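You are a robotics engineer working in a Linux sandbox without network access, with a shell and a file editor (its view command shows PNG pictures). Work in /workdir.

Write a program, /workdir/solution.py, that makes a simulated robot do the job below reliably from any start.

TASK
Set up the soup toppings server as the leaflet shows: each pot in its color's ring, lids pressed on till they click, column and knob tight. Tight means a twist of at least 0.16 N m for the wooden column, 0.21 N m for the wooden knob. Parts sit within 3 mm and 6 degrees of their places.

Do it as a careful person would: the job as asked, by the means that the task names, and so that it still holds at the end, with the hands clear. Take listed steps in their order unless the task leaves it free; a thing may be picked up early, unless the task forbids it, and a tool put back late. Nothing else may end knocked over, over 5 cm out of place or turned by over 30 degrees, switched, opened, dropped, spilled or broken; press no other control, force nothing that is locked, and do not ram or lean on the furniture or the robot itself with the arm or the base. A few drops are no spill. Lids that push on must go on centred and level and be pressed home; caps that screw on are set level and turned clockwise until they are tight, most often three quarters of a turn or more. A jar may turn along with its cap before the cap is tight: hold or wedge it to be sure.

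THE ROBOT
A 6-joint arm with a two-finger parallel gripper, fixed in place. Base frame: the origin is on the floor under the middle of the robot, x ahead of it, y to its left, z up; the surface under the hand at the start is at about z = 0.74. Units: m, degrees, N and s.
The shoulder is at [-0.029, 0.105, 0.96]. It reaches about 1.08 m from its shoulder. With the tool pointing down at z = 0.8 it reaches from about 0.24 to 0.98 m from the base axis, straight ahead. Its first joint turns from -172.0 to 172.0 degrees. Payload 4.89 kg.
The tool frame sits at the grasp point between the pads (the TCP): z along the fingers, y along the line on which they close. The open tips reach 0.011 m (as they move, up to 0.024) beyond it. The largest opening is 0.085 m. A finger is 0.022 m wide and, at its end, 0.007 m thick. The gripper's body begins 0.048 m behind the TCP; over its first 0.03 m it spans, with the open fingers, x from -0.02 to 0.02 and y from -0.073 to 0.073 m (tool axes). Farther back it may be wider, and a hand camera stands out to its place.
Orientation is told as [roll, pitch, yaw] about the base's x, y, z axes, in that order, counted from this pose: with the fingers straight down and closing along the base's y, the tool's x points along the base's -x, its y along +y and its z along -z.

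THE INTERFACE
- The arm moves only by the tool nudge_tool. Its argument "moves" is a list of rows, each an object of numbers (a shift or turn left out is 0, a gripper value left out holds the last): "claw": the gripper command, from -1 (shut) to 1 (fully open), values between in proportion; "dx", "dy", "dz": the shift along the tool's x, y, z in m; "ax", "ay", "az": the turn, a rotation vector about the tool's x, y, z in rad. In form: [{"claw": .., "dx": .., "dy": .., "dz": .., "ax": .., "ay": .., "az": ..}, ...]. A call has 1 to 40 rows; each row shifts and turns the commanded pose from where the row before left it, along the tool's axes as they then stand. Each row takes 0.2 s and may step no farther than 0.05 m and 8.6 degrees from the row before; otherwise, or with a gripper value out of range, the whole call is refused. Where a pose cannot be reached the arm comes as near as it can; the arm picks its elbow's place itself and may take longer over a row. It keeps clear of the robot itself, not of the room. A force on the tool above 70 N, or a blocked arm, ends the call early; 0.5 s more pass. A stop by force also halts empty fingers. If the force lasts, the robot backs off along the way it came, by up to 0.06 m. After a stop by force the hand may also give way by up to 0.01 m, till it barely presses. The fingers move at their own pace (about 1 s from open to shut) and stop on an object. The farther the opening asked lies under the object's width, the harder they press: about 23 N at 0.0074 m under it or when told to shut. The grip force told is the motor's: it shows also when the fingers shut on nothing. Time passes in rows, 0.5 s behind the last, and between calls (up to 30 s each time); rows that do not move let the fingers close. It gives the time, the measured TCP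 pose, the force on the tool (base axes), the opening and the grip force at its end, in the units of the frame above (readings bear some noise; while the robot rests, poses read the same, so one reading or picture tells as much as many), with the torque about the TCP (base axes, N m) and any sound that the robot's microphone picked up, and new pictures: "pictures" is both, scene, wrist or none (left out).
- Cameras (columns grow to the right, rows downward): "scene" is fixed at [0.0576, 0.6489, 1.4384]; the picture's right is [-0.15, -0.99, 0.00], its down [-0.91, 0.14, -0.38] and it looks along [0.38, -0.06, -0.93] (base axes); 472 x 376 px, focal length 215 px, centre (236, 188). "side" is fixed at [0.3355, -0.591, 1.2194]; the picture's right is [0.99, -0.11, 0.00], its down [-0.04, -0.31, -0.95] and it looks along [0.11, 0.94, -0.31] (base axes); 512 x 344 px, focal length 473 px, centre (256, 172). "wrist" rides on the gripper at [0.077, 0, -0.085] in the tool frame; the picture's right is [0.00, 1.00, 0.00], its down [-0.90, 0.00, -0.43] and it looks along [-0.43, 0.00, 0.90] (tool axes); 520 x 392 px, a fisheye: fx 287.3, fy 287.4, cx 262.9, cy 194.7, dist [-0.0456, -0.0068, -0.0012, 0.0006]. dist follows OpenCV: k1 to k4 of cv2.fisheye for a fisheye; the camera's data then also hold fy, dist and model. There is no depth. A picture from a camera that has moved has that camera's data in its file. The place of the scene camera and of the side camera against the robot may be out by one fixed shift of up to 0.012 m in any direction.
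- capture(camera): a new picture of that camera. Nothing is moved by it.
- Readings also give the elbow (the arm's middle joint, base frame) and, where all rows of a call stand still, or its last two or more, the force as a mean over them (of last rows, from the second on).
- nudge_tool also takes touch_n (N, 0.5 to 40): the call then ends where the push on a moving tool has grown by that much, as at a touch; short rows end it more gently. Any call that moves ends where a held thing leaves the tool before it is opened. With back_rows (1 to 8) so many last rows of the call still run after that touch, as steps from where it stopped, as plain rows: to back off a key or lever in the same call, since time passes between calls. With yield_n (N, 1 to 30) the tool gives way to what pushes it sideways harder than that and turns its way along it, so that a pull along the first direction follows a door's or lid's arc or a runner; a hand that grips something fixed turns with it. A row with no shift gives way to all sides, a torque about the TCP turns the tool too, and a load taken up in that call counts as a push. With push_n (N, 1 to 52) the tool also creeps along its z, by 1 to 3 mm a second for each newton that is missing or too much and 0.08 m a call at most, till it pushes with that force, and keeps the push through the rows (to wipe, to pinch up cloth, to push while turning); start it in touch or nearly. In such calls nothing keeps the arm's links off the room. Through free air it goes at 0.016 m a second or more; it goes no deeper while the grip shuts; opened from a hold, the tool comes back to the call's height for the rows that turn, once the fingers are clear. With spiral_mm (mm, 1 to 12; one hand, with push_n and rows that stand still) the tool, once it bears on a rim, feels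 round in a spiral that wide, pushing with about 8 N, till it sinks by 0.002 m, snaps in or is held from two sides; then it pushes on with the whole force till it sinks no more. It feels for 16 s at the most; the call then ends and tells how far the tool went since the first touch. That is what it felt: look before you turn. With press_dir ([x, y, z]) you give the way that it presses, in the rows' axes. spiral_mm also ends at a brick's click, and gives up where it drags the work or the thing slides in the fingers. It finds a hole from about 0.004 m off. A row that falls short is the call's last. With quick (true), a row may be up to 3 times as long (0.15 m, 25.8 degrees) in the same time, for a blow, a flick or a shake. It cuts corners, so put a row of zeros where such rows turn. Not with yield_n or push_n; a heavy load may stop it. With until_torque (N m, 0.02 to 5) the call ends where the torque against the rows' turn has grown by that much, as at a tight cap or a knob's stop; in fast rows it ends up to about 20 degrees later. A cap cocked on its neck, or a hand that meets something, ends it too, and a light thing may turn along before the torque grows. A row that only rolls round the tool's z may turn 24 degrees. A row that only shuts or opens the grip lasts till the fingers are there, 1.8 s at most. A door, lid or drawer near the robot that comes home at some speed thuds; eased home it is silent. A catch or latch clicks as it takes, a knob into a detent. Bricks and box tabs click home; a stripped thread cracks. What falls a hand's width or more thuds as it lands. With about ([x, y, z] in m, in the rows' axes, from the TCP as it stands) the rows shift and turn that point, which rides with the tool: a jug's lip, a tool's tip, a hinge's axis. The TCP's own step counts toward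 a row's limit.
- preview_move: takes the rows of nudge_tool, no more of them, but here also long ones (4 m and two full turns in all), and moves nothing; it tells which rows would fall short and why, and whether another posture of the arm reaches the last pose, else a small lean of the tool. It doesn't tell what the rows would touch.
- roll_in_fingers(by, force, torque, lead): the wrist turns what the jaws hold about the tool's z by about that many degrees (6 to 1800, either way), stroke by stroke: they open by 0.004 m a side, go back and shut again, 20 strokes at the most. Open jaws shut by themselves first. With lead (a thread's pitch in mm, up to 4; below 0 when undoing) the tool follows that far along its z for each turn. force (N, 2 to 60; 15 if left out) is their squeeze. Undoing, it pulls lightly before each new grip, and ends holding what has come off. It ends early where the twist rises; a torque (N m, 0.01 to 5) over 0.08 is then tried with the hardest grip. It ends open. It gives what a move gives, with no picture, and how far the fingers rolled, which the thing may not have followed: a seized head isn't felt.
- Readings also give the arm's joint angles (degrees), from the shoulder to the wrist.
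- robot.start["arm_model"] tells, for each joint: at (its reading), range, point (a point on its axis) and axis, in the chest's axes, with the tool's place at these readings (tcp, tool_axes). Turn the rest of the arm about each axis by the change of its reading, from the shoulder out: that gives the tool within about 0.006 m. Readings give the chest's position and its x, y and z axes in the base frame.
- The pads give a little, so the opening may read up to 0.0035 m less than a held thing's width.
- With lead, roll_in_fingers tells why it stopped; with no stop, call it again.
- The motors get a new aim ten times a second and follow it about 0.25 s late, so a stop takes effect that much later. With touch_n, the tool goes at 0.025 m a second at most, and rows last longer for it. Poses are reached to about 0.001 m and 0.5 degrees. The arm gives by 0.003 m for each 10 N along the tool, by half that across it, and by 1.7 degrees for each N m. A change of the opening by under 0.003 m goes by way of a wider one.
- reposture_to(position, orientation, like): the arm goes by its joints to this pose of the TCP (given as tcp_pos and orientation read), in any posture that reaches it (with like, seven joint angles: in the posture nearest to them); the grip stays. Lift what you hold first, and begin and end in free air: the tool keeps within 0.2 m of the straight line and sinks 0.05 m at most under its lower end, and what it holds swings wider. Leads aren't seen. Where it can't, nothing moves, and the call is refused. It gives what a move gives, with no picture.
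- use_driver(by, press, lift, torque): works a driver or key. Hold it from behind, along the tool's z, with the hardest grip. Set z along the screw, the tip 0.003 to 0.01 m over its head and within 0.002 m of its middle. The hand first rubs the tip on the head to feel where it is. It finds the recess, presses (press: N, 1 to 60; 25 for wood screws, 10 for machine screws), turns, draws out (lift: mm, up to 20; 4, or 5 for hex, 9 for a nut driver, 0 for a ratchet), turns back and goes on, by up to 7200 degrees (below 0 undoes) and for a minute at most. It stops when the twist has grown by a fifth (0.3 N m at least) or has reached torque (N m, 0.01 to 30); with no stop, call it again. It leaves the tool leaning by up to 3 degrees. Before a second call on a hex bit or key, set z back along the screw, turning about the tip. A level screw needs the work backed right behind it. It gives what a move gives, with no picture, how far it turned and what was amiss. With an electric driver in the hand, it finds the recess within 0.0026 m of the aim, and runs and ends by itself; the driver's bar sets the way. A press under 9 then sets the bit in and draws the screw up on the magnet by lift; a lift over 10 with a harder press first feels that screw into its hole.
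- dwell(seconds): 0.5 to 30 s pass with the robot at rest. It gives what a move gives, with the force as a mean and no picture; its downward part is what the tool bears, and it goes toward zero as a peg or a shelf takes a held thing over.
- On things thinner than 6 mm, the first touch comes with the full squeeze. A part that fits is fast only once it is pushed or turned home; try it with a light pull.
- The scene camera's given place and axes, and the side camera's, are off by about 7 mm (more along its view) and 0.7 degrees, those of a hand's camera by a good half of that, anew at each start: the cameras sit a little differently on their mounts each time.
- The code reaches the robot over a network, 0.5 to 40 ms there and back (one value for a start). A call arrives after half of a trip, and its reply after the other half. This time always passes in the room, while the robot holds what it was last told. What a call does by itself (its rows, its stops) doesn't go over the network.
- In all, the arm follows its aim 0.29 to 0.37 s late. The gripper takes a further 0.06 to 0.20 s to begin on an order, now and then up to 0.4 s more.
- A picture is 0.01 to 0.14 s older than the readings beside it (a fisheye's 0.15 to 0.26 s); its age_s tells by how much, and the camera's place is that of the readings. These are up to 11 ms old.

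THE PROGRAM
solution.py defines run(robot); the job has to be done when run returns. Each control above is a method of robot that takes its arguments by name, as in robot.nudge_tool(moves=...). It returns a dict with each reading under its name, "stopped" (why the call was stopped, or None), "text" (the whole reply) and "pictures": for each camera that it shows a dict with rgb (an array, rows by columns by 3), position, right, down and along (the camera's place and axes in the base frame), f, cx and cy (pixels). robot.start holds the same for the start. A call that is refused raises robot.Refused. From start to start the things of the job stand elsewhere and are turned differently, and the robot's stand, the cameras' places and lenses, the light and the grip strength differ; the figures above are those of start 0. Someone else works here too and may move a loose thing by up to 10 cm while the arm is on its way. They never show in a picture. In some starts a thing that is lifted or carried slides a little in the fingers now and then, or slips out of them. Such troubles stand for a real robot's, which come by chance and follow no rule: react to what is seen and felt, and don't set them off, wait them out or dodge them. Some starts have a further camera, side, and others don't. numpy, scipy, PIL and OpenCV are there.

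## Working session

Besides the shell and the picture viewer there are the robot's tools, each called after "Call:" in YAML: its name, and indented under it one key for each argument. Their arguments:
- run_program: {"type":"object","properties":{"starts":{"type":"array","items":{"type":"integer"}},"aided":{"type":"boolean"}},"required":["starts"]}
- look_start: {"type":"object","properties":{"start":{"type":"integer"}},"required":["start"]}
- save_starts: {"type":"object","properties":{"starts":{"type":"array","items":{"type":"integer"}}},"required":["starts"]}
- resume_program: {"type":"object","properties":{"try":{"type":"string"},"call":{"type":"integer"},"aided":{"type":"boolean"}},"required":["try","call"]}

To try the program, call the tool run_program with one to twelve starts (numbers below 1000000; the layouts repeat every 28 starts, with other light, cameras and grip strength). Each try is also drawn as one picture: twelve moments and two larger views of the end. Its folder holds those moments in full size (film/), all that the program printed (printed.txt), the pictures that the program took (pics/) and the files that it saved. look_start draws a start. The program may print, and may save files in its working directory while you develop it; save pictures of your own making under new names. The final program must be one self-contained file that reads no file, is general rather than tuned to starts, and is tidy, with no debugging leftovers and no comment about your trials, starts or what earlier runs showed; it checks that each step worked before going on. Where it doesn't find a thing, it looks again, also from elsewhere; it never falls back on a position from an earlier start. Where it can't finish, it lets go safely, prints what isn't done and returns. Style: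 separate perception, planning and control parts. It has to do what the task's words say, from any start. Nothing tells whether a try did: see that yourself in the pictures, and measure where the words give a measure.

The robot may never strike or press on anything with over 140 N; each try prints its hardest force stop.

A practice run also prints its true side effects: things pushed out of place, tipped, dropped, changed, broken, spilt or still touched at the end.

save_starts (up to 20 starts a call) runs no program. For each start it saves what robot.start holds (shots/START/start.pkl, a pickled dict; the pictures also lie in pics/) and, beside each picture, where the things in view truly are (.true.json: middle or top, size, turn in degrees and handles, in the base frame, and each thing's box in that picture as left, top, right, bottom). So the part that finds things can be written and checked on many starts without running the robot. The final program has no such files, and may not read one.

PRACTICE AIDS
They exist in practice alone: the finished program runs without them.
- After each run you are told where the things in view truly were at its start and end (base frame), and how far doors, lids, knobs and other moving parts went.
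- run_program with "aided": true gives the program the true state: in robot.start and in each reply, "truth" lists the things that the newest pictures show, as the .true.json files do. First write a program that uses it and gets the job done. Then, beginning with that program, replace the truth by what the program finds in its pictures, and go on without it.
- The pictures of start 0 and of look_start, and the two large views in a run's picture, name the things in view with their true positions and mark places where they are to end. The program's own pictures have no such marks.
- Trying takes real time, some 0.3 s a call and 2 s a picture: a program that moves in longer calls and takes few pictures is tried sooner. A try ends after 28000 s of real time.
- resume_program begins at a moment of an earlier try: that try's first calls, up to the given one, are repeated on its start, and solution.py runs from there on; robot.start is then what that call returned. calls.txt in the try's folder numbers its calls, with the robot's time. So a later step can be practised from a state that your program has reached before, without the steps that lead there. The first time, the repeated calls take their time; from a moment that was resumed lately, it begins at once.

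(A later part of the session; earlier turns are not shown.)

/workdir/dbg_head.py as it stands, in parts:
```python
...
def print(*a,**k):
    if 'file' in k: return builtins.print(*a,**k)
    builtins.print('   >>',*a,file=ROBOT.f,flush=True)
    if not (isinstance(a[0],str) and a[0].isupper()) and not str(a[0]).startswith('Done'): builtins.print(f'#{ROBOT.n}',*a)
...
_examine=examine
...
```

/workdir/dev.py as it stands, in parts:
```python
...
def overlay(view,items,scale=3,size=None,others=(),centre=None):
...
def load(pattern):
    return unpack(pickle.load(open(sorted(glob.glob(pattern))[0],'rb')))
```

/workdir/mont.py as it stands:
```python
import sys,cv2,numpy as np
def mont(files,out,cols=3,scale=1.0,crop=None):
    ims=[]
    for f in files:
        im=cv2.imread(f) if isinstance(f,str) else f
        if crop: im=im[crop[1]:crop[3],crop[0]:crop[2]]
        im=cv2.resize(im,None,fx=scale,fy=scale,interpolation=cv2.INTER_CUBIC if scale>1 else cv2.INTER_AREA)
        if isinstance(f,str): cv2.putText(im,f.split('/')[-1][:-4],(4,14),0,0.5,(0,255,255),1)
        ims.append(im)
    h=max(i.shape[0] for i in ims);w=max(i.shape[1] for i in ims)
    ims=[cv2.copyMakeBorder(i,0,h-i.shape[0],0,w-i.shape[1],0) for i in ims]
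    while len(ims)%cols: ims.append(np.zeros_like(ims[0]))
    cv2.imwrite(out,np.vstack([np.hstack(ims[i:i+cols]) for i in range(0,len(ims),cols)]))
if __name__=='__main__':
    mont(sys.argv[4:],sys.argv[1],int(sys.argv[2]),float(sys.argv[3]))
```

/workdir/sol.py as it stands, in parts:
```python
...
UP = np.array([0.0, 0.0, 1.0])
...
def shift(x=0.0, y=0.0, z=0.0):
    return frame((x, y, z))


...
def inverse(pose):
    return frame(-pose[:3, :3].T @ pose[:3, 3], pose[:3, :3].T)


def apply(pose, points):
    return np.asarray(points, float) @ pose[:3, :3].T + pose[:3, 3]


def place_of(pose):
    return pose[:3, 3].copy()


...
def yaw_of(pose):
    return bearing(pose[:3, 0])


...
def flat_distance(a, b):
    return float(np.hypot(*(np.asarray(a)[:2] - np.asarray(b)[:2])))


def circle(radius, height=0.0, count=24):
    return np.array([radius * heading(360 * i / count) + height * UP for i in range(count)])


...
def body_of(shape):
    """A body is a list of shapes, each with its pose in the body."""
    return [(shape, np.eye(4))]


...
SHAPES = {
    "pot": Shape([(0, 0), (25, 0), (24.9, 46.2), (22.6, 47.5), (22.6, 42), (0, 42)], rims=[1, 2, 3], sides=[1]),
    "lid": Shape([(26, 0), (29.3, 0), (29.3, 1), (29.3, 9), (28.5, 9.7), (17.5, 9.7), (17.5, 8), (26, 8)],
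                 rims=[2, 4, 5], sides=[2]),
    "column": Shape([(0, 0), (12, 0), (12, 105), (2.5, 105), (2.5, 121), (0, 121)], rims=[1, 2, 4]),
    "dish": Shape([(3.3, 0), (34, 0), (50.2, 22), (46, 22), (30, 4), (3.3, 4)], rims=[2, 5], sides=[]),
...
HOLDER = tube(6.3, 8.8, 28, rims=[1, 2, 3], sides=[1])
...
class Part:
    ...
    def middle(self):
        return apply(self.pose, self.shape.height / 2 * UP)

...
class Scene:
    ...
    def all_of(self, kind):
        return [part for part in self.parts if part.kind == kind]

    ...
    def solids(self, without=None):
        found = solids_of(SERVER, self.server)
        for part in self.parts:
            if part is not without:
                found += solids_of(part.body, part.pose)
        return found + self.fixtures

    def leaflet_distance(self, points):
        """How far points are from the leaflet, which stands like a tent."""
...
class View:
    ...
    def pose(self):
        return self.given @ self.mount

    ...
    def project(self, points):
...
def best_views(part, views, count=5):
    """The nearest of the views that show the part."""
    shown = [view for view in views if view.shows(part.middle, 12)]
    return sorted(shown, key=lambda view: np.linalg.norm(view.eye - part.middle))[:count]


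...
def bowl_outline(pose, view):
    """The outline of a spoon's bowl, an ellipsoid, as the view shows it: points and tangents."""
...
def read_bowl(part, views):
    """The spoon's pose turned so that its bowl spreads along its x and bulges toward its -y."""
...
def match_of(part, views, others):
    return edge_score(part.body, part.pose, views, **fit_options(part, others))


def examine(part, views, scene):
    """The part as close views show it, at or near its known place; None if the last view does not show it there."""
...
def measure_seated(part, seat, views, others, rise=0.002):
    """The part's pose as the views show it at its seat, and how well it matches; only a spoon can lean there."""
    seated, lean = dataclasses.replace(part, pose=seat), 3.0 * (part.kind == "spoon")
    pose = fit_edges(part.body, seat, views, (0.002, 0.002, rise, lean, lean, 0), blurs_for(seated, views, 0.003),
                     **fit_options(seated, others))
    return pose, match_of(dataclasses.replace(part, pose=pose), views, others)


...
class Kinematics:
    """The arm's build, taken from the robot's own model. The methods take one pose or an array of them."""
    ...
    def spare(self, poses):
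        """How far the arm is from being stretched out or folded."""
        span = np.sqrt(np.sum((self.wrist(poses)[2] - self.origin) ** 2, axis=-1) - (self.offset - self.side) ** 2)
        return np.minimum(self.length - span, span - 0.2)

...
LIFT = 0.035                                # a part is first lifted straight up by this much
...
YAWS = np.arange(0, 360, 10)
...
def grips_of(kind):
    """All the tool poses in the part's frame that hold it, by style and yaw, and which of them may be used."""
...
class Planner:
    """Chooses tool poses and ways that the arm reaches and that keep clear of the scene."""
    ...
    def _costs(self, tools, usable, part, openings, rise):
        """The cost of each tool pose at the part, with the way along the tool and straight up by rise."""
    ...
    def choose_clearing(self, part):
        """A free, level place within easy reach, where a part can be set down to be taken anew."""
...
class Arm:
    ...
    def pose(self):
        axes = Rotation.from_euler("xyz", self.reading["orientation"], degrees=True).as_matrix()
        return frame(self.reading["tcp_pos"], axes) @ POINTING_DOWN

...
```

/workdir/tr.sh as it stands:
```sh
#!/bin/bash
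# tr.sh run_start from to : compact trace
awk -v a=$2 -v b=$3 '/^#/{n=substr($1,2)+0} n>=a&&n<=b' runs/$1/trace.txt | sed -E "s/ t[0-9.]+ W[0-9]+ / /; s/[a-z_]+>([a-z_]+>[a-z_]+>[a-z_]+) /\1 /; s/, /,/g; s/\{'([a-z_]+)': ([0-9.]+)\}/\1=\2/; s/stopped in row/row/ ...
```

Call:
run_program:
  starts: [2,21,13,14,10,17]

```text
start 2: the program ran to its end; ended at 237 s after 125 calls; force stops 0; side effects: none; picture: runs/016_start2/film.png
truly, at the start (base frame, m): marble server middle [0.509, 0.487, 0.765], turned -144.0 degrees; cheese pot middle [0.169, 0.859, 0.764], turned 53.0 degrees; chives pot middle [0.121, 0.465, 0.764], turned 111.0 degrees; bacon pot middle [0.26, 0.711, 0.772], turned -72.0 degrees; croutons pot middle [0.088, 0.734, 0.764], turned 75.0 degrees; carrot pot middle [0.27, 0.334, 0.764], turned -73.0 degrees; onion pot middle [0.297, 0.58, 0.772], turned 19.0 degrees; topping spoon middle [0.29, 0.792, 0.806], turned -45.0 degrees; topping spoon middle [0.35, 0.732, 0.806], turned -45.0 degrees; topping spoon middle [0.41, 0.672, 0.806], turned -45.0 degrees; cracker dish middle [0.355, 0.253, 0.751], turned 21.0 degrees; pot lid middle [0.662, 0.211, 0.754], turned 143.0 degrees; pot lid middle [0.894, 0.379, 0.746], turned 99.0 degrees; pot lid middle [0.842, 0.11, 0.746], turned 153.0 degrees; pot lid middle [0.606, 0.116, 0.751], turned -165.0 degrees; pot lid middle [0.638, -0.001, 0.746], turned 106.0 degrees
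truly, at the end (base frame, m): marble server middle [0.508, 0.486, 0.765], turned -145.0 degrees; cheese pot middle [0.169, 0.859, 0.764], turned 53.0 degrees; chives pot middle [0.121, 0.465, 0.764], turned 111.0 degrees; bacon pot middle [0.26, 0.711, 0.772], turned -72.0 degrees; croutons pot middle [0.088, 0.734, 0.764], turned 75.0 degrees; carrot pot middle [0.27, 0.334, 0.764], turned -73.0 degrees; onion pot middle [0.297, 0.58, 0.772], turned 19.0 degrees; topping spoon middle [0.29, 0.792, 0.806], turned -45.0 degrees; topping spoon middle [0.35, 0.732, 0.806], turned -45.0 degrees; topping spoon middle [0.41, 0.672, 0.806], turned -45.0 degrees; cracker dish middle [0.509, 0.487, 0.878], turned 57.0 degrees; pot lid middle [0.662, 0.211, 0.754], turned 143.0 degrees; pot lid middle [0.894, 0.379, 0.746], turned 99.0 degrees; pot lid middle [0.842, 0.11, 0.746], turned 153.0 degrees; pot lid middle [0.606, 0.116, 0.751], turned -165.0 degrees; pot lid middle [0.638, -0.001, 0.746], turned 106.0 degrees
cwd /workdir/runs/016_start2
#124 Stopped: the knob cannot be gripped where it is. Not done: the knob.
calls 125 pics 25 cpu 57 wall 391

start 21: the program ran to its end; ended at 249 s after 134 calls; force stops 0; side effects: none; picture: runs/016_start21/film.png
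truly, at the start (base frame, m): marble server middle [0.582, 0.516, 0.765], turned -43.0 degrees; cheese pot middle [0.568, 0.824, 0.764], turned 73.0 degrees; chives pot middle [0.31, 0.846, 0.764], turned 35.0 degrees; bacon pot middle [0.372, 0.683, 0.772], turned -118.0 degrees; croutons pot middle [0.4, 0.445, 0.764], turned -107.0 degrees; carrot pot middle [0.52, 0.924, 0.764], turned 44.0 degrees; onion pot middle [0.307, 0.421, 0.764], turned -129.0 degrees; topping spoon middle [0.396, 0.827, 0.806], turned -45.0 degrees; topping spoon middle [0.456, 0.767, 0.806], turned -45.0 degrees; topping spoon middle [0.516, 0.707, 0.806], turned -45.0 degrees; cracker dish middle [0.767, 0.384, 0.759], turned -21.0 degrees; pot lid middle [0.464, 0.384, 0.746], turned -47.0 degrees; pot lid middle [0.709, 0.223, 0.754], turned 30.0 degrees; pot lid middle [0.774, 0.131, 0.754], turned -158.0 degrees; pot lid middle [0.611, 0.275, 0.751], turned 87.0 degrees; pot lid middle [0.951, 0.189, 0.746], turned -152.0 degrees
truly, at the end (base frame, m): marble server middle [0.582, 0.516, 0.765], turned -43.0 degrees; cheese pot middle [0.568, 0.824, 0.764], turned 73.0 degrees; chives pot middle [0.31, 0.846, 0.764], turned 35.0 degrees; bacon pot middle [0.372, 0.683, 0.772], turned -118.0 degrees; croutons pot middle [0.4, 0.445, 0.764], turned -107.0 degrees; carrot pot middle [0.52, 0.924, 0.764], turned 44.0 degrees; onion pot middle [0.307, 0.421, 0.764], turned -129.0 degrees; topping spoon middle [0.396, 0.827, 0.806], turned -45.0 degrees; topping spoon middle [0.456, 0.767, 0.806], turned -45.0 degrees; topping spoon middle [0.516, 0.707, 0.806], turned -45.0 degrees; cracker dish middle [0.582, 0.517, 0.878], turned -2.0 degrees; pot lid middle [0.464, 0.384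, 0.746], turned -47.0 degrees; pot lid middle [0.709, 0.223, 0.754], turned 30.0 degrees; pot lid middle [0.774, 0.131, 0.754], turned -158.0 degrees; pot lid middle [0.611, 0.275, 0.751], turned 87.0 degrees; pot lid middle [0.951, 0.189, 0.746], turned -152.0 degrees
cwd /workdir/runs/016_start21
#133 Stopped: the knob cannot be gripped where it is. Not done: the knob.
calls 134 pics 25 cpu 47 wall 362

start 13: the program ran to its end; ended at 444 s after 284 calls; force stops 0; side effects: none; picture: runs/016_start13/film.png
truly, at the start (base frame, m): marble server middle [0.437, 0.407, 0.765], turned -151.0 degrees; cheese pot middle [0.367, 0.88, 0.764], turned 126.0 degrees; chives pot middle [0.161, 0.495, 0.764], turned -161.0 degrees; bacon pot middle [0.044, 0.606, 0.764], turned 88.0 degrees; croutons pot middle [0.603, 0.525, 0.764], turned 55.0 degrees; carrot pot middle [0.34, 0.607, 0.772], turned 85.0 degrees; onion pot middle [0.159, 0.677, 0.772], turned -101.0 degrees; topping spoon middle [0.29, 0.792, 0.806], turned -45.0 degrees; topping spoon middle [0.35, 0.732, 0.806], turned -45.0 degrees; topping spoon middle [0.41, 0.672, 0.806], turned -45.0 degrees; cracker dish middle [0.833, 0.422, 0.751], turned 37.0 degrees; pot lid middle [0.536, 0.095, 0.746], turned 142.0 degrees; pot lid middle [0.561, 0.202, 0.754], turned 143.0 degrees; pot lid middle [0.946, 0.224, 0.746], turned -106.0 degrees; pot lid middle [0.651, 0.261, 0.754], turned 134.0 degrees; pot lid middle [0.853, 0.14, 0.746], turned 30.0 degrees
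truly, at the end (base frame, m): marble server middle [0.436, 0.407, 0.765], turned -150.0 degrees; cheese pot middle [0.367, 0.88, 0.764], turned 126.0 degrees; chives pot middle [0.161, 0.495, 0.764], turned -161.0 degrees; bacon pot middle [0.044, 0.606, 0.764], turned 88.0 degrees; croutons pot middle [0.603, 0.525, 0.764], turned 55.0 degrees; carrot pot middle [0.34, 0.607, 0.772], turned 85.0 degrees; onion pot middle [0.159, 0.677, 0.772], turned -101.0 degrees; topping spoon middle [0.29, 0.792, 0.806], turned -45.0 degrees; topping spoon middle [0.35, 0.732, 0.806], turned -45.0 degrees; topping spoon middle [0.41, 0.672, 0.806], turned -45.0 degrees; cracker dish middle [0.436, 0.407, 0.878], turned 31.0 degrees; pot lid middle [0.536, 0.095, 0.746], turned 142.0 degrees; pot lid middle [0.561, 0.202, 0.754], turned 143.0 degrees; pot lid middle [0.946, 0.224, 0.746], turned -106.0 degrees; pot lid middle [0.651, 0.261, 0.754], turned 134.0 degrees; pot lid middle [0.853, 0.14, 0.746], turned 30.0 degrees
cwd /workdir/runs/016_start13
calls 284 pics 29 cpu 56 wall 599

start 14: the program ran to its end; ended at 449 s after 288 calls; force stops 0; side effects: none; picture: runs/016_start14/film.png
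truly, at the start (base frame, m): marble server middle [0.453, 0.505, 0.765], turned -47.0 degrees; cheese pot middle [0.199, 0.765, 0.772], turned -148.0 degrees; chives pot middle [0.069, 0.531, 0.764], turned -147.0 degrees; bacon pot middle [0.263, 0.461, 0.764], turned 113.0 degrees; croutons pot middle [0.306, 0.717, 0.772], turned -7.0 degrees; carrot pot middle [0.046, 0.734, 0.764], turned 58.0 degrees; onion pot middle [0.274, 0.578, 0.772], turned 148.0 degrees; topping spoon middle [0.28, 0.846, 0.806], turned -45.0 degrees; topping spoon middle [0.341, 0.786, 0.806], turned -45.0 degrees; topping spoon middle [0.401, 0.726, 0.806], turned -45.0 degrees; cracker dish middle [0.804, 0.431, 0.751], turned 142.0 degrees; pot lid middle [0.525, 0.274, 0.754], turned -45.0 degrees; pot lid middle [0.764, 0.189, 0.752], turned 43.0 degrees; pot lid middle [0.576, 0.366, 0.754], turned 49.0 degrees; pot lid middle [0.817, 0.283, 0.754], turned 4.0 degrees; pot lid middle [0.607, 0.223, 0.754], turned -128.0 degrees
truly, at the end (base frame, m): marble server middle [0.453, 0.505, 0.765], turned -48.0 degrees; cheese pot middle [0.199, 0.765, 0.772], turned -148.0 degrees; chives pot middle [0.069, 0.531, 0.764], turned -147.0 degrees; bacon pot middle [0.263, 0.461, 0.764], turned 113.0 degrees; croutons pot middle [0.306, 0.717, 0.772], turned -7.0 degrees; carrot pot middle [0.046, 0.734, 0.764], turned 58.0 degrees; onion pot middle [0.274, 0.578, 0.772], turned 148.0 degrees; topping spoon middle [0.28, 0.846, 0.806], turned -45.0 degrees; topping spoon middle [0.341, 0.786, 0.806], turned -45.0 degrees; topping spoon middle [0.401, 0.726, 0.806], turned -45.0 degrees; cracker dish middle [0.454, 0.505, 0.878], turned 142.0 degrees; pot lid middle [0.525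, 0.274, 0.754], turned -45.0 degrees; pot lid middle [0.764, 0.189, 0.752], turned 43.0 degrees; pot lid middle [0.576, 0.366, 0.754], turned 49.0 degrees; pot lid middle [0.817, 0.283, 0.754], turned 4.0 degrees; pot lid middle [0.607, 0.223, 0.754], turned -128.0 degrees
cwd /workdir/runs/016_start14
calls 288 pics 29 cpu 57 wall 617

start 10: the program ran to its end; ended at 215 s after 104 calls; force stops 0; side effects: none; picture: runs/016_start10/film.png
truly, at the start (base frame, m): marble server middle [0.417, 0.419, 0.765], turned 52.0 degrees; cheese pot middle [0.138, 0.786, 0.764], turned -165.0 degrees; chives pot middle [0.495, 0.906, 0.764], turned -116.0 degrees; bacon pot middle [0.163, 0.53, 0.764], turned -111.0 degrees; croutons pot middle [0.327, 0.626, 0.772], turned 145.0 degrees; carrot pot middle [0.206, 0.835, 0.764], turned -145.0 degrees; onion pot middle [0.341, 0.943, 0.764], turned 154.0 degrees; topping spoon middle [0.325, 0.827, 0.806], turned -45.0 degrees; topping spoon middle [0.385, 0.767, 0.806], turned -45.0 degrees; topping spoon middle [0.445, 0.707, 0.806], turned -45.0 degrees; cracker dish middle [0.795, 0.085, 0.751], turned -146.0 degrees; pot lid middle [0.532, 0.569, 0.746], turned 174.0 degrees; pot lid middle [0.692, 0.173, 0.754], turned -127.0 degrees; pot lid middle [0.482, 0.215, 0.746], turned 124.0 degrees; pot lid middle [0.682, 0.526, 0.746], turned 127.0 degrees; pot lid middle [0.594, 0.138, 0.746], turned 155.0 degrees
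truly, at the end (base frame, m): marble server middle [0.417, 0.419, 0.765], turned 52.0 degrees; cheese pot middle [0.138, 0.786, 0.764], turned -165.0 degrees; chives pot middle [0.495, 0.906, 0.764], turned -116.0 degrees; bacon pot middle [0.163, 0.53, 0.764], turned -111.0 degrees; croutons pot middle [0.327, 0.626, 0.772], turned 145.0 degrees; carrot pot middle [0.206, 0.835, 0.764], turned -145.0 degrees; onion pot middle [0.341, 0.943, 0.764], turned 154.0 degrees; topping spoon middle [0.507, 0.455, 0.82], turned 52.0 degrees; topping spoon middle [0.404, 0.322, 0.82], turned 53.0 degrees; topping spoon middle [0.34, 0.478, 0.82], turned 49.0 degrees; cracker dish middle [0.795, 0.085, 0.751], turned -146.0 degrees; pot lid middle [0.532, 0.569, 0.746], turned 174.0 degrees; pot lid middle [0.692, 0.173, 0.754], turned -127.0 degrees; pot lid middle [0.482, 0.215, 0.746], turned 124.0 degrees; pot lid middle [0.682, 0.526, 0.746], turned 127.0 degrees; pot lid middle [0.594, 0.138, 0.746], turned 155.0 degrees
cwd /workdir/runs/016_start10
calls 104 pics 29 cpu 50 wall 339

start 17: the program ran to its end; ended at 244 s after 119 calls; force stops 0; side effects: none; picture: runs/016_start17/film.png
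truly, at the start (base frame, m): marble server middle [0.377, 0.543, 0.765], turned -45.0 degrees; cheese pot middle [0.084, 0.788, 0.772], turned 144.0 degrees; chives pot middle [-0.072, 0.718, 0.764], turned -103.0 degrees; bacon pot middle [0.063, 0.589, 0.764], turned -154.0 degrees; croutons pot middle [0.258, 0.656, 0.77], turned 109.0 degrees; carrot pot middle [0.107, 0.882, 0.772], turned -95.0 degrees; onion pot middle [0.055, 0.699, 0.772], turned 62.0 degrees; topping spoon middle [0.184, 0.898, 0.806], turned -45.0 degrees; topping spoon middle [0.244, 0.838, 0.806], turned -45.0 degrees; topping spoon middle [0.304, 0.778, 0.806], turned -45.0 degrees; cracker dish middle [0.711, 0.485, 0.751], turned 110.0 degrees; pot lid middle [0.518, 0.318, 0.754], turned 112.0 degrees; pot lid middle [0.292, 0.345, 0.746], turned -122.0 degrees; pot lid middle [0.617, 0.181, 0.752], turned -120.0 degrees; pot lid middle [0.333, 0.16, 0.746], turned -177.0 degrees; pot lid middle [0.417, 0.235, 0.746], turned 162.0 degrees
truly, at the end (base frame, m): marble server middle [0.377, 0.543, 0.765], turned -45.0 degrees; cheese pot middle [0.084, 0.788, 0.772], turned 144.0 degrees; chives pot middle [-0.072, 0.718, 0.764], turned -103.0 degrees; bacon pot middle [0.063, 0.589, 0.764], turned -154.0 degrees; croutons pot middle [0.258, 0.656, 0.77], turned 109.0 degrees; carrot pot middle [0.107, 0.882, 0.772], turned -95.0 degrees; onion pot middle [0.055, 0.699, 0.772], turned 62.0 degrees; topping spoon middle [0.404, 0.448, 0.82], turned -45.0 degrees; topping spoon middle [0.446, 0.613, 0.82], turned -45.0 degrees; topping spoon middle [0.282, 0.568, 0.82], turned -32.0 degrees; cracker dish middle [0.711, 0.485, 0.751], turned 110.0 degrees; pot lid middle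 [0.518, 0.318, 0.754], turned 112.0 degrees; pot lid middle [0.292, 0.345, 0.746], turned -122.0 degrees; pot lid middle [0.617, 0.181, 0.752], turned -120.0 degrees; pot lid middle [0.333, 0.16, 0.746], turned -177.0 degrees; pot lid middle [0.417, 0.235, 0.746], turned 162.0 degrees
cwd /workdir/runs/016_start17
#85 The spoon is not where it was; looking for it.
calls 119 pics 35 cpu 58 wall 383
```

```bash
cd /workdir; for s in 2 21; do grep ">>" runs/016_start$s/trace.txt | grep -i "knob\|TIGHT"; done; echo; grep ">>" runs/016_start17/trace.txt | tail -22; echo; n=$(grep -n "EXAMINE knob" runs/016_start13/trace.txt | head -1 | cut -d: -f1); tail -n +$n runs/016_start13/trace.txt | grep -v "settle\|>twist\|regrip>set_open" | sed -E "s/ t[0-9.]+ W[0-9]+ / /; s/, /,/g; s/\{'([a-z_]+)': ([0-9.]+)\}/\1=\2/; s/stopped in row/row/; s/[a-z_]+>([a-z_]+>[a-z_]+>[a-z_]+) /\1 /" | cut -c1-175 | tail -62
```

```text
   >> DETECT knob 1 ['[0.857 0.432 0.75 ] t81 m0.45']
   >> TIGHT column 0.256 0.0
   >> GRIP knob None
   >> GRIP knob None
   >> GRIP knob None
   >> GRIP knob None
   >> Stopped: the knob cannot be gripped where it is. Not done: the knob.
   >> DETECT knob 1 ['[1.037 0.27  0.74 ] t0 m0.52']
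   >> TIGHT column 0.235 0.005
   >> GRIP knob None
   >> GRIP knob None
   >> Stopped: the knob cannot be gripped where it is. Not done: the knob.

   >> DETECT knob 1 ['[0.748 0.241 0.74 ] t0 m0.57']
   >> Done: finding the parts.
   >> GRIP spoon cost 0.1 pitch 0 open 0.032 turn 0
   >> EXAMINE spoon [0.2438 0.8384 0.7487] [-0.1 -0.2 -0.7] t0 m0.46
   >> GRIP spoon cost 0.2 pitch 0 open 0.032 turn 0
   >> SERVER [-0.1 -0.3  0. ] 0.03 0.63
   >> SEATED spoon [-1.3  0.3 -0. ] 0.9 0.53
   >> GRIP spoon cost 0.2 pitch 0 open 0.032 turn 0
   >> EXAMINE spoon [0.3038 0.7779 0.7488] [ 0.1 -0.1 -0.7] t0 m0.49
   >> GRIP spoon cost 0.2 pitch 0 open 0.032 turn 0
   >> SERVER [-0.4 -0.  -0. ] -0.14 0.58
   >> SEATED spoon [-0.9  1.6 -0. ] 1.2 0.42
   >> GRIP spoon cost 3.0 pitch 24 open 0.032 turn 0
   >> EXAMINE spoon [0.1834 0.8986 0.748 ] NONE
   >> The spoon is not where it was; looking for it.
   >> DETECT spoon 1 ['[0.184 0.899 0.747] t0 m0.46']
   >> GRIP spoon cost 3.2 pitch 24 open 0.032 turn 0
   >> EXAMINE spoon [0.1835 0.8985 0.747 ] [ 0.2 -0.3  1. ] t0 m0.57
   >> GRIP spoon cost 0.6 pitch 8 open 0.032 turn 0
   >> SERVER [ 0.2 -0.  -0. ] 0.07 0.6
   >> SEATED spoon [ 0.1 -0.5 -0. ] 0.2 0.47
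   >> Done: the spoons in their sockets.

   >> EXAMINE knob [0.7015 0.4511 0.7405] [-0.2 -0.4 -0.3] t0 m0.70
   >> GRIP knob cost 0.2 pitch 0 open 0.042 turn -140
#155 grasp>travel>move r2  [0.7005,0.4511,0.8587] [0.0,0.0,130.0] F[0.2,-0.3,0.6] T[-0.03,-0.01,0.01] w0.0424   
#156 take>grasp>move r14 touch_n=3 [0.7032,0.4495,0.7926] [0.0,0.0,130.0] F[0.6,0.4,-0.4] T[-0.03,0.0,-0.02] w0.0424   
#158 take>grasp>set_opening r1  [0.7014,0.4504,0.7884] [0.0,0.0,130.0] F[0.17,0.38,-0.09] T[0.04,-0.01,0.01] w0.0271   
#159 take>lift>move r4  [0.7017,0.4514,0.824] [0.0,0.0,130.0] F[0.8,0.5,-1.2] T[-0.01,0.01,0.03] w0.0271   
#160 look_from>travel>move r4  [0.7008,0.4478,0.957] [0.0,0.0,130.0] F[-0.4,-0.3,0.3] T[-0.03,-0.03,0.02] w0.0271   
#161 look_from>travel>move r11  [0.4354,0.4095,0.9559] [-0.1,-0.2,-160.7] F[0.3,-1.0,-0.1] T[0.01,0.01,-0.01] w0.0271   
#162 hover>look_from>view r1  [0.4356,0.4095,0.9559] [-0.1,-0.2,-160.7] F[-0.15,0.16,-0.03] T[-0.02,0.0,-0.04] w0.0271 PIC  
   >> HOLD knob [-0.2  0.   0.5] 0.0 m0.60
   >> SERVER [ 0.3 -0.1 -0. ] 0.18 0.67
#165 set_in>insert>force r0 seconds=0.8 [0.4369,0.4073,0.9339] [0.0,0.3,-160.2] F[0.13,0.08,-0.15] T[0.0,-0.01,-0.01] w0.0271   
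#166 insert>sink>slide r9 touch_n=3.0 [0.4371,0.4072,0.9268] [-0.1,0.1,-160.2] F[-1.2,-0.7,1.2] T[0.03,-0.04,0.0] w0.0271  row 6: touch 
#167 set_in>screw_down>roll r15 until_torque=0.1 [0.4367,0.4071,0.926] [-0.2,0.3,-130.8] F[-2.5,2.6,-1.3] T[0.03,0.15,0.02] w0.0271   
#169 screw_down>regrip>roll r15  [0.4383,0.4072,0.9268] [-0.2,0.2,-160.2] F[0.2,0.2,0.6] T[0.01,0.0,0.01] w0.042   
#173 set_in>screw_down>slide r1  [0.4365,0.4069,0.9254] [0.3,0.1,-160.2] F[-0.5,0.7,2.5] T[0.03,0.02,-0.02] w0.0269   
#174 set_in>screw_down>roll r15 until_torque=0.1 [0.4362,0.407,0.9246] [0.0,-0.2,-130.6] F[-1.0,0.6,0.0] T[0.18,0.0,-0.02] w0.0269   
#176 screw_down>regrip>roll r15  [0.4368,0.4071,0.9243] [0.3,-0.1,-159.6] F[0.3,-0.2,-0.2] T[0.01,-0.01,-0.03] w0.0418   
#180 set_in>screw_down>slide r1  [0.4367,0.4071,0.9254] [-0.2,0.0,-160.1] F[-0.7,0.0,2.5] T[-0.06,0.02,0.01] w0.0273   
#181 set_in>screw_down>roll r15 until_torque=0.1 [0.4366,0.4068,0.9243] [-0.1,0.2,-130.6] F[0.1,0.4,2.5] T[0.01,0.0,0.02] w0.0273   
#183 screw_down>regrip>roll r15  [0.4367,0.4066,0.9243] [0.1,0.0,-160.0] F[0.3,-0.6,0.3] T[0.0,0.01,-0.01] w0.0419   
#187 set_in>screw_down>slide r1  [0.4366,0.4071,0.9234] [0.0,0.0,-160.2] F[1.0,0.5,2.6] T[0.03,0.03,0.01] w0.0267   
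#188 set_in>screw_down>roll r15 until_torque=0.1 [0.4365,0.4069,0.9224] [-0.1,0.2,-130.6] F[-0.5,3.5,-0.7] T[0.0,0.02,0.03] w0.0267   
#190 screw_down>regrip>roll r15  [0.4366,0.4067,0.9227] [0.0,0.0,-160.0] F[-0.2,0.5,0.4] T[-0.02,0.0,-0.01] w0.0416   
#194 set_in>screw_down>slide r1  [0.4367,0.4068,0.9228] [0.0,0.0,-160.2] F[0.5,1.2,0.7] T[0.01,0.02,0.02] w0.0269   
#195 set_in>screw_down>roll r15 until_torque=0.1 [0.437,0.4075,0.9217] [-0.1,-0.1,-131.0] F[-3.8,-0.9,0.0] T[-0.02,-0.02,0.05] w0.0269   
#197 screw_down>regrip>roll r15  [0.4372,0.4076,0.9222] [0.0,0.1,-159.5] F[0.7,-0.6,-0.3] T[0.03,-0.01,-0.03] w0.0413   
#204 set_in>screw_down>slide r1  [0.4371,0.4072,0.9224] [-0.1,0.1,-160.2] F[-0.1,-1.4,2.2] T[0.02,0.04,0.01] w0.0272   
#205 set_in>screw_down>roll r15 until_torque=0.1 [0.4369,0.4077,0.9215] [-0.1,0.1,-130.6] F[-0.1,-0.8,-1.2] T[-0.03,-0.03,-0.01] w0.0272   
#207 screw_down>regrip>roll r15  [0.4368,0.407,0.922] [-0.2,-0.2,-160.1] F[-0.2,-0.8,0.0] T[0.02,0.01,0.0] w0.0422   
#211 set_in>screw_down>slide r1  [0.4367,0.407,0.9212] [-0.1,0.0,-160.1] F[-0.7,0.8,0.2] T[-0.04,0.02,-0.01] w0.0271   
#212 set_in>screw_down>roll r15 until_torque=0.1 [0.4363,0.4071,0.9207] [-0.2,0.0,21.7] F[-0.5,0.5,0.4] T[0.02,-0.05,-0.11] w0.0266  row 10: the torque grew by the amount aske
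#214 tighten>regrip>roll r2  [0.4363,0.4071,0.9206] [-0.2,0.1,50.1] F[-0.6,0.3,0.3] T[-0.03,-0.03,0.01] w0.0419   
#224 screw_down>tighten>roll r31 until_torque=0.21 [0.4364,0.407,0.9198] [0.1,0.3,37.6] F[-0.5,1.4,-0.3] T[0.01,-0.01,-0.15] w0.0273  row 5: the torque grew by the amount aske
#225 screw_down>tighten>roll r1  [0.4364,0.4071,0.9198] [0.1,0.3,35.7] F[0.3,0.3,0.6] T[0.05,0.0,0.24] w0.0273   
#230 screw_down>tighten>roll r1  [0.4364,0.4071,0.9198] [0.1,0.3,33.3] F[0.7,-0.7,-0.5] T[0.01,-0.01,0.24] w0.0273   
#235 screw_down>tighten>roll r1  [0.4364,0.4071,0.9198] [0.1,0.3,31.0] F[0.6,-0.7,0.3] T[0.02,-0.01,0.27] w0.0273   
#240 screw_down>tighten>roll r1  [0.4364,0.4071,0.9198] [0.0,0.3,28.4] F[0.2,-0.3,0.1] T[0.04,-0.02,0.28] w0.0273   
#245 screw_down>tighten>roll r1  [0.4363,0.4071,0.9198] [0.0,0.3,25.8] F[0.1,-0.9,-2.9] T[-0.01,-0.02,0.17] w0.0273   
#246 screw_down>tighten>roll r1  [0.4364,0.4072,0.9198] [0.1,0.3,23.5] F[0.5,-0.1,-2.8] T[-0.01,-0.06,0.31] w0.0273   
#251 screw_down>tighten>roll r1  [0.4364,0.4072,0.9198] [0.1,0.4,21.0] F[0.1,-0.4,-4.2] T[0.04,-0.03,0.28] w0.0273   
#256 screw_down>tighten>roll r1  [0.4364,0.4071,0.9198] [0.1,0.4,18.6] F[-0.8,-0.1,-1.3] T[0.02,0.01,0.39] w0.0273   
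#261 screw_down>tighten>roll r1  [0.4364,0.4071,0.9198] [0.1,0.3,16.1] F[0.1,-0.4,-3.1] T[0.02,0.0,0.42] w0.0273   
#266 screw_down>tighten>roll r1  [0.4364,0.4072,0.9198] [0.1,0.3,13.7] F[-0.1,-0.3,-0.5] T[0.04,0.02,0.37] w0.0273   
#271 screw_down>tighten>roll r1  [0.4364,0.4069,0.9198] [0.2,0.3,11.2] F[-0.6,3.3,0.7] T[0.02,0.01,0.42] w0.0273   
#276 screw_down>tighten>roll r1  [0.4363,0.407,0.9197] [0.1,0.3,8.7] F[-0.1,0.7,0.3] T[0.03,-0.05,0.48] w0.0273   
   >> TIGHT knob 0.277 -0.005
#281 set_in>let_go>set_opening r1  [0.4363,0.407,0.9197] [0.1,0.3,8.1] F[-0.07,0.3,-0.35] T[0.04,-0.02,0.03] w0.0346   
#282 let_go>withdraw>move r5  [0.4367,0.407,0.9901] [0.1,0.3,8.1] F[1.3,1.0,-0.4] T[-0.02,-0.02,0.01] w0.0346   
#283 install>check_seated>view r1  [0.4368,0.4071,0.99] [0.1,0.3,8.1] F[-0.2,0.0,-0.07] T[0.03,0.0,0.04] w0.0346 PIC  
   >> SEATED knob [ 0.6  0.2 -1.7] 0.0 0.73
   >> Done: the knob.
#284 stand_clear>travel>move r7  [0.3438,0.3084,1.0605] [-0.1,0.2,47.1] F[-0.4,0.2,1.0] T[0.01,0.02,0.02] w0.0346   
```

View /workdir/runs/016_start13/film.png

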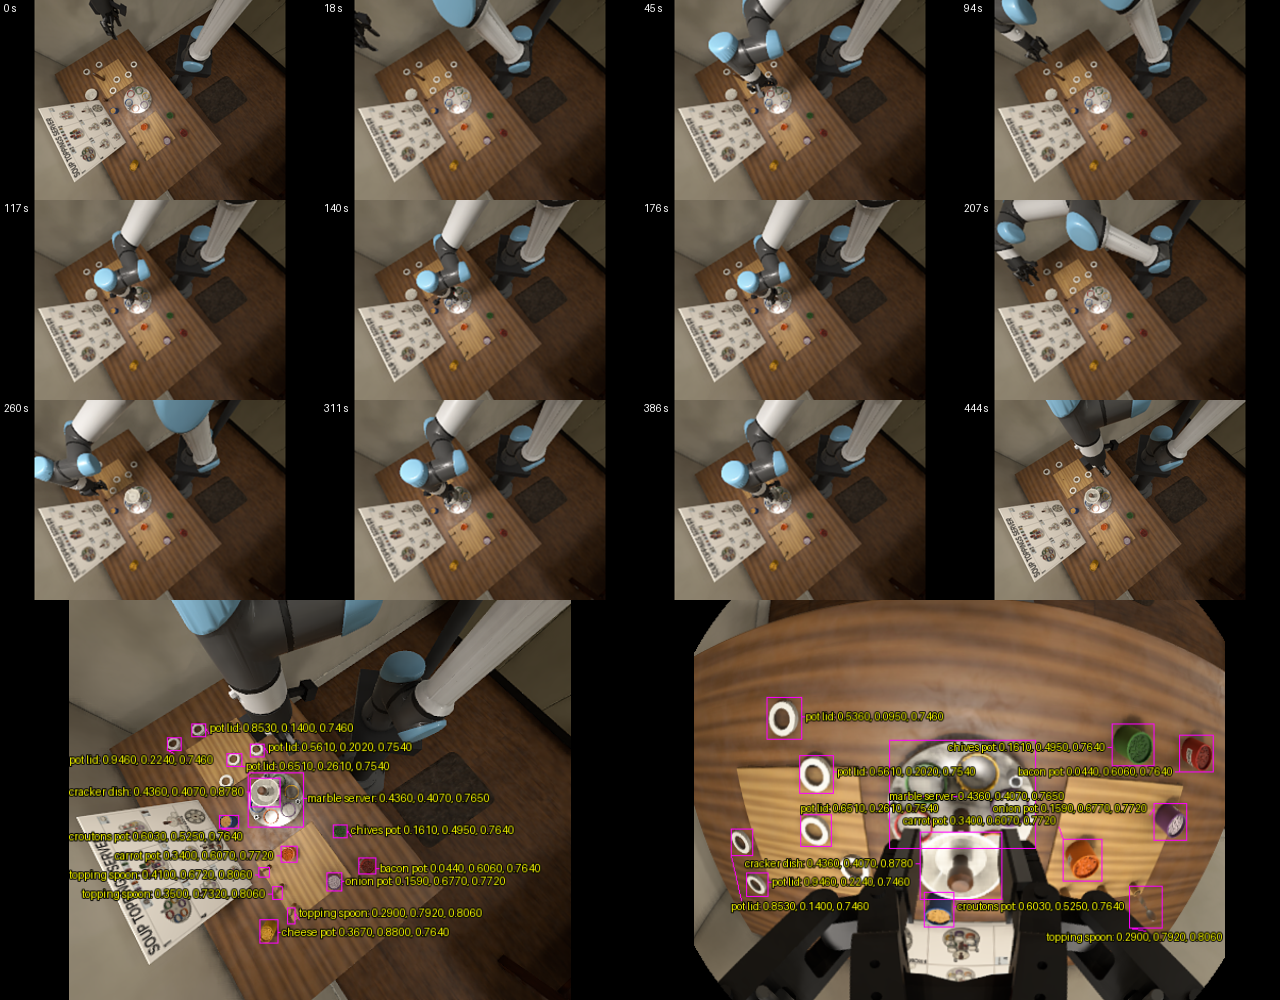

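```bash
cd /workdir && python3 - <<'E'
from dev import *
ims=[]
for s in (2,21):
    f=sorted(glob.glob(f'runs/016_start{s}/d*_examine.pkl'))[-1]
    part,views,sc=load(f)
    st=pickle.load(open(f'shots/{s}/start.pkl','rb')); K=Kinematics(st); P=Planner(K,sc)
    knob=sc.all_of('knob')[0]; dish=sc.all_of('dish')[0]; print('dish',place_of(dish.pose)); dish.pose=sc.server@shift(z=.105)
    print(s,'knob',place_of(knob.pose),knob.pose[:3,2],'leaflet',place_of(sc.leaflet),yaw_of(sc.leaflet),'dist',sc.leaflet_distance(knob.middle[None]),'clearings',[place_of(c) for c in sc.clearings])
    print('in leaflet frame',apply(inverse(sc.leaflet),knob.middle), 'near',sorted((round(flat_distance(p.middle,knob.middle),3),p.kind) for p in sc.parts)[1:4])
    tools,usable=grips_of('knob'); picks=knob.pose@tools
    c=P._costs(picks,usable,knob,(0.035,0.028),LIFT); print('pick',[(i,round(c[i].min(),1),YAWS[c[i].argmin()]) for i in range(len(c)) if np.isfinite(c[i].min())])
    print('spare',K.spare(picks).max(axis=1).round(3))
    cl=P.choose_clearing(knob); print('clearing',cl if cl is None else place_of(cl))
    views,_,_=load(f'runs/016_start{s}/d*_detect_pot.pkl')
    v=best_views(knob,views)[0]; ims.append(overlay(v,[(knob.body,knob.pose)],2,560))
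cv2.imwrite('v/a.png',np.hstack(ims))
E
```

```text
dish [0.3549 0.2535 0.7402]
2 knob [0.8569 0.4318 0.7497] [-0.0286 -0.9867  0.16  ] leaflet [0.6079 0.6072 0.7402] 43.60682491681615 dist [0.1047] clearings []
in leaflet frame [ 0.0432 -0.3147  0.0132] near [(0.048, 'lid'), (0.266, 'lid'), (0.278, 'lid')]
pick []
spare [0.098 0.111 0.111 0.128 0.128 0.147 0.147 0.165 0.165 0.181 0.181 0.193 0.193]
clearing None
dish [0.7672 0.3846 0.7477]
21 knob [1.0367 0.2705 0.7401] [-0.  0.  1.] leaflet [0.757  0.5757 0.7401] 47.429200682277475 dist [0.2067] clearings []
in leaflet frame [-0.0356 -0.4124  0.023 ] near [(0.118, 'lid'), (0.201, 'lid'), (0.297, 'lid')]
pick [(7, np.float64(2.6), np.int64(230)), (8, np.float64(2.6), np.int64(50)), (9, np.float64(4.0), np.int64(240)), (10, np.float64(4.0), np.int64(60)), (11, np.float64(6.2), np.int64(240)), (12, np.float64(6.2), np.int64(60))]
spare [-0.09  -0.057 -0.057 -0.025 -0.025  0.006  0.006  0.033  0.033  0.055  0.055  0.073  0.073]
clearing None
```

View /workdir/v/a.png

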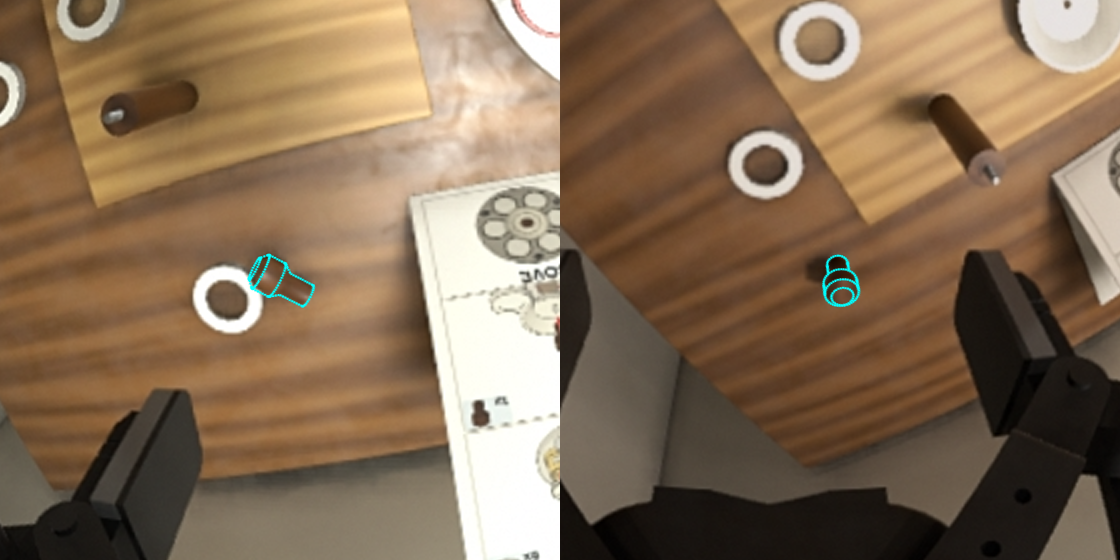

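```bash
cd /workdir && python3 - <<'E'
from dev import *
import sol
ims=[]
def draw(v,pose,size=330,scale=3):
    im=overlay(v,[(body_of(SHAPES['spoon'])+body_of(HOLDER),pose)],scale,None)
    p,_=bowl_outline(pose,v)
    for u in (v.project(p)+.5)*scale-.5: cv2.circle(im,(int(u[0]),int(u[1])),1,(0,0,255),-1)
    c=v.project(apply(pose,0.065*UP))*scale; M=np.float32([[1,0,int(size/2-c[0])],[0,1,int(size/2-c[1])]])
    return cv2.warpAffine(im,M,(size,size))
for f in sorted(glob.glob('runs/016_start17/d*_examine.pkl'))[2:]:
    part,views,sc=load(f); s=examine(part,views,sc); print(f,s and s.match,[round(match_of(s or part,[v],sc.solids(part)),2) for v in views])
    b=read_bowl(s or part,views); print(yaw_of(b),[yaw_of(read_bowl(s or part,[v])) for v in views])
    ims+=[draw(v,b,330,2) for v in views]
for f in sorted(glob.glob('runs/016_start1[07]/d*_seated.pkl')):
    part,seat,views=load(f); p,m=measure_seated(part,seat,views,[]); print(f,len(views),round(yaw_of(read_bowl(dataclasses.replace(part,pose=p),views))),round(yaw_of(seat)))
cv2.imwrite('v/a.png',np.hstack(ims))
E
./tr.sh 016_start17 96 119 150 | grep -v settle
```

```text
runs/016_start17/d0085_examine.pkl None [np.float64(0.4), 0.0]
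-45.000000000000014 [-48.000000000000036, -41.99999999999999]
runs/016_start17/d0097_examine.pkl 0.5838128058683452 [np.float64(0.49), np.float64(0.58)]
-45.0 [-48.00000000000002, -45.0]
runs/016_start10/d0054_seated.pkl 1 40 52
runs/016_start10/d0078_seated.pkl 1 52 52
runs/016_start10/d0102_seated.pkl 1 43 52
runs/016_start17/d0059_seated.pkl 1 115 -45
runs/016_start17/d0080_seated.pkl 1 -9 -45
runs/016_start17/d0117_seated.pkl 1 102 -45
#96 look_from>travel [0.1472,0.9001,0.8927] [-0.1,-24.2,-0.2] F[1.0,0.6,1.0] T[0.01,0.02,-0.04] w0.0603 
#97 inspect>look_from>view [0.147,0.9002,0.8929] [-0.1,-24.2,-0.2] F[0.06,-0.11,-0.15] T[0.0,-0.05,-0.02] w0.0603 PIC 
 >> EXAMINE spoon [0.1835 0.8985 0.747 ] [ 0.2 -0.3 1. ] t0 m0.57
 >> GRIP spoon cost 0.6 pitch 8 open 0.032 turn 0
#98 grasp>travel [0.1923,0.8867,0.8977] [0.0,8.1,-45.0] F[-0.5,-0.3,-0.8] T[0.01,0.0,-0.01] w0.0325 
#99 take>grasp touch_n=3 [0.1873,0.8965,0.8345] [0.0,8.0,-45.0] F[-0.8,-0.3,-0.7] T[-0.01,0.02,-0.01] w0.0325 
#101 take>grasp>set_opening [0.1857,0.8957,0.8297] [0.0,8.0,-45.0] F[0.07,-0.05,0.06] T[0.0,-0.03,0.0] w0.0087 
#102 take>lift [0.185,0.8969,0.8643] [0.0,8.0,-45.0] F[0.7,-0.2,-1.1] T[-0.02,0.01,0.0] w0.0087 
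#103 look_from>travel [0.1857,0.8965,0.8984] [0.0,8.0,-45.0] F[0.3,0.4,-0.2] T[-0.02,0.01,-0.01] w0.0087 
#104 look_from>travel [0.4036,0.4441,0.8943] [-0.1,8.3,-44.6] F[-0.2,0.2,-0.8] T[0.0,0.0,-0.01] w0.0087 
#105 hover>look_from>view [0.4036,0.4443,0.8942] [-0.1,8.3,-44.5] F[0.25,0.07,-0.56] T[-0.01,0.04,-0.02] w0.0087 PIC 
 >> SERVER [ 0.2 -0. -0. ] 0.07 0.6
#113 set_in>insert>force seconds=0.8 [0.4055,0.4461,0.8751] [-0.1,7.8,-44.5] F[0.07,-0.03,-0.22] T[-0.02,-0.02,0.02] w0.0087 
#114 insert>sink>slide touch_n=3.0 [0.4063,0.4458,0.8438] [-0.1,7.9,-44.5] F[-0.5,0.8,0.4] T[0.04,0.06,-0.02] w0.0087 row 18: touch 
#115 set_in>let_go>set_opening [0.4063,0.4458,0.8438] [-0.1,7.8,-44.5] F[-0.17,0.22,0.12] T[0.0,0.0,0.0] w0.0165 
#116 let_go>withdraw [0.4136,0.4393,0.9125] [0.0,7.8,-44.5] F[0.5,0.4,0.0] T[-0.04,-0.01,0.01] w0.0165 
#117 install>check_seated>view [0.4136,0.4393,0.9125] [-0.1,7.8,-44.5] F[0.06,-0.09,0.15] T[-0.02,0.01,0.0] w0.0165 PIC 
 >> SEATED spoon [ 0.1 -0.5 -0. ] 0.2 0.47
 >> Done: the spoons in their sockets.
#118 stand_clear>travel [0.4135,0.4374,1.0599] [0.0,7.8,-44.5] F[0.1,-0.4,0.7] T[0.01,-0.07,0.01] w0.0165 
#119 stand_clear>travel [0.2714,0.364,1.0608] [0.3,-0.3,59.5] F[0.2,-0.1,-0.8] T[-0.02,0.02,0.0] w0.0165 
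```

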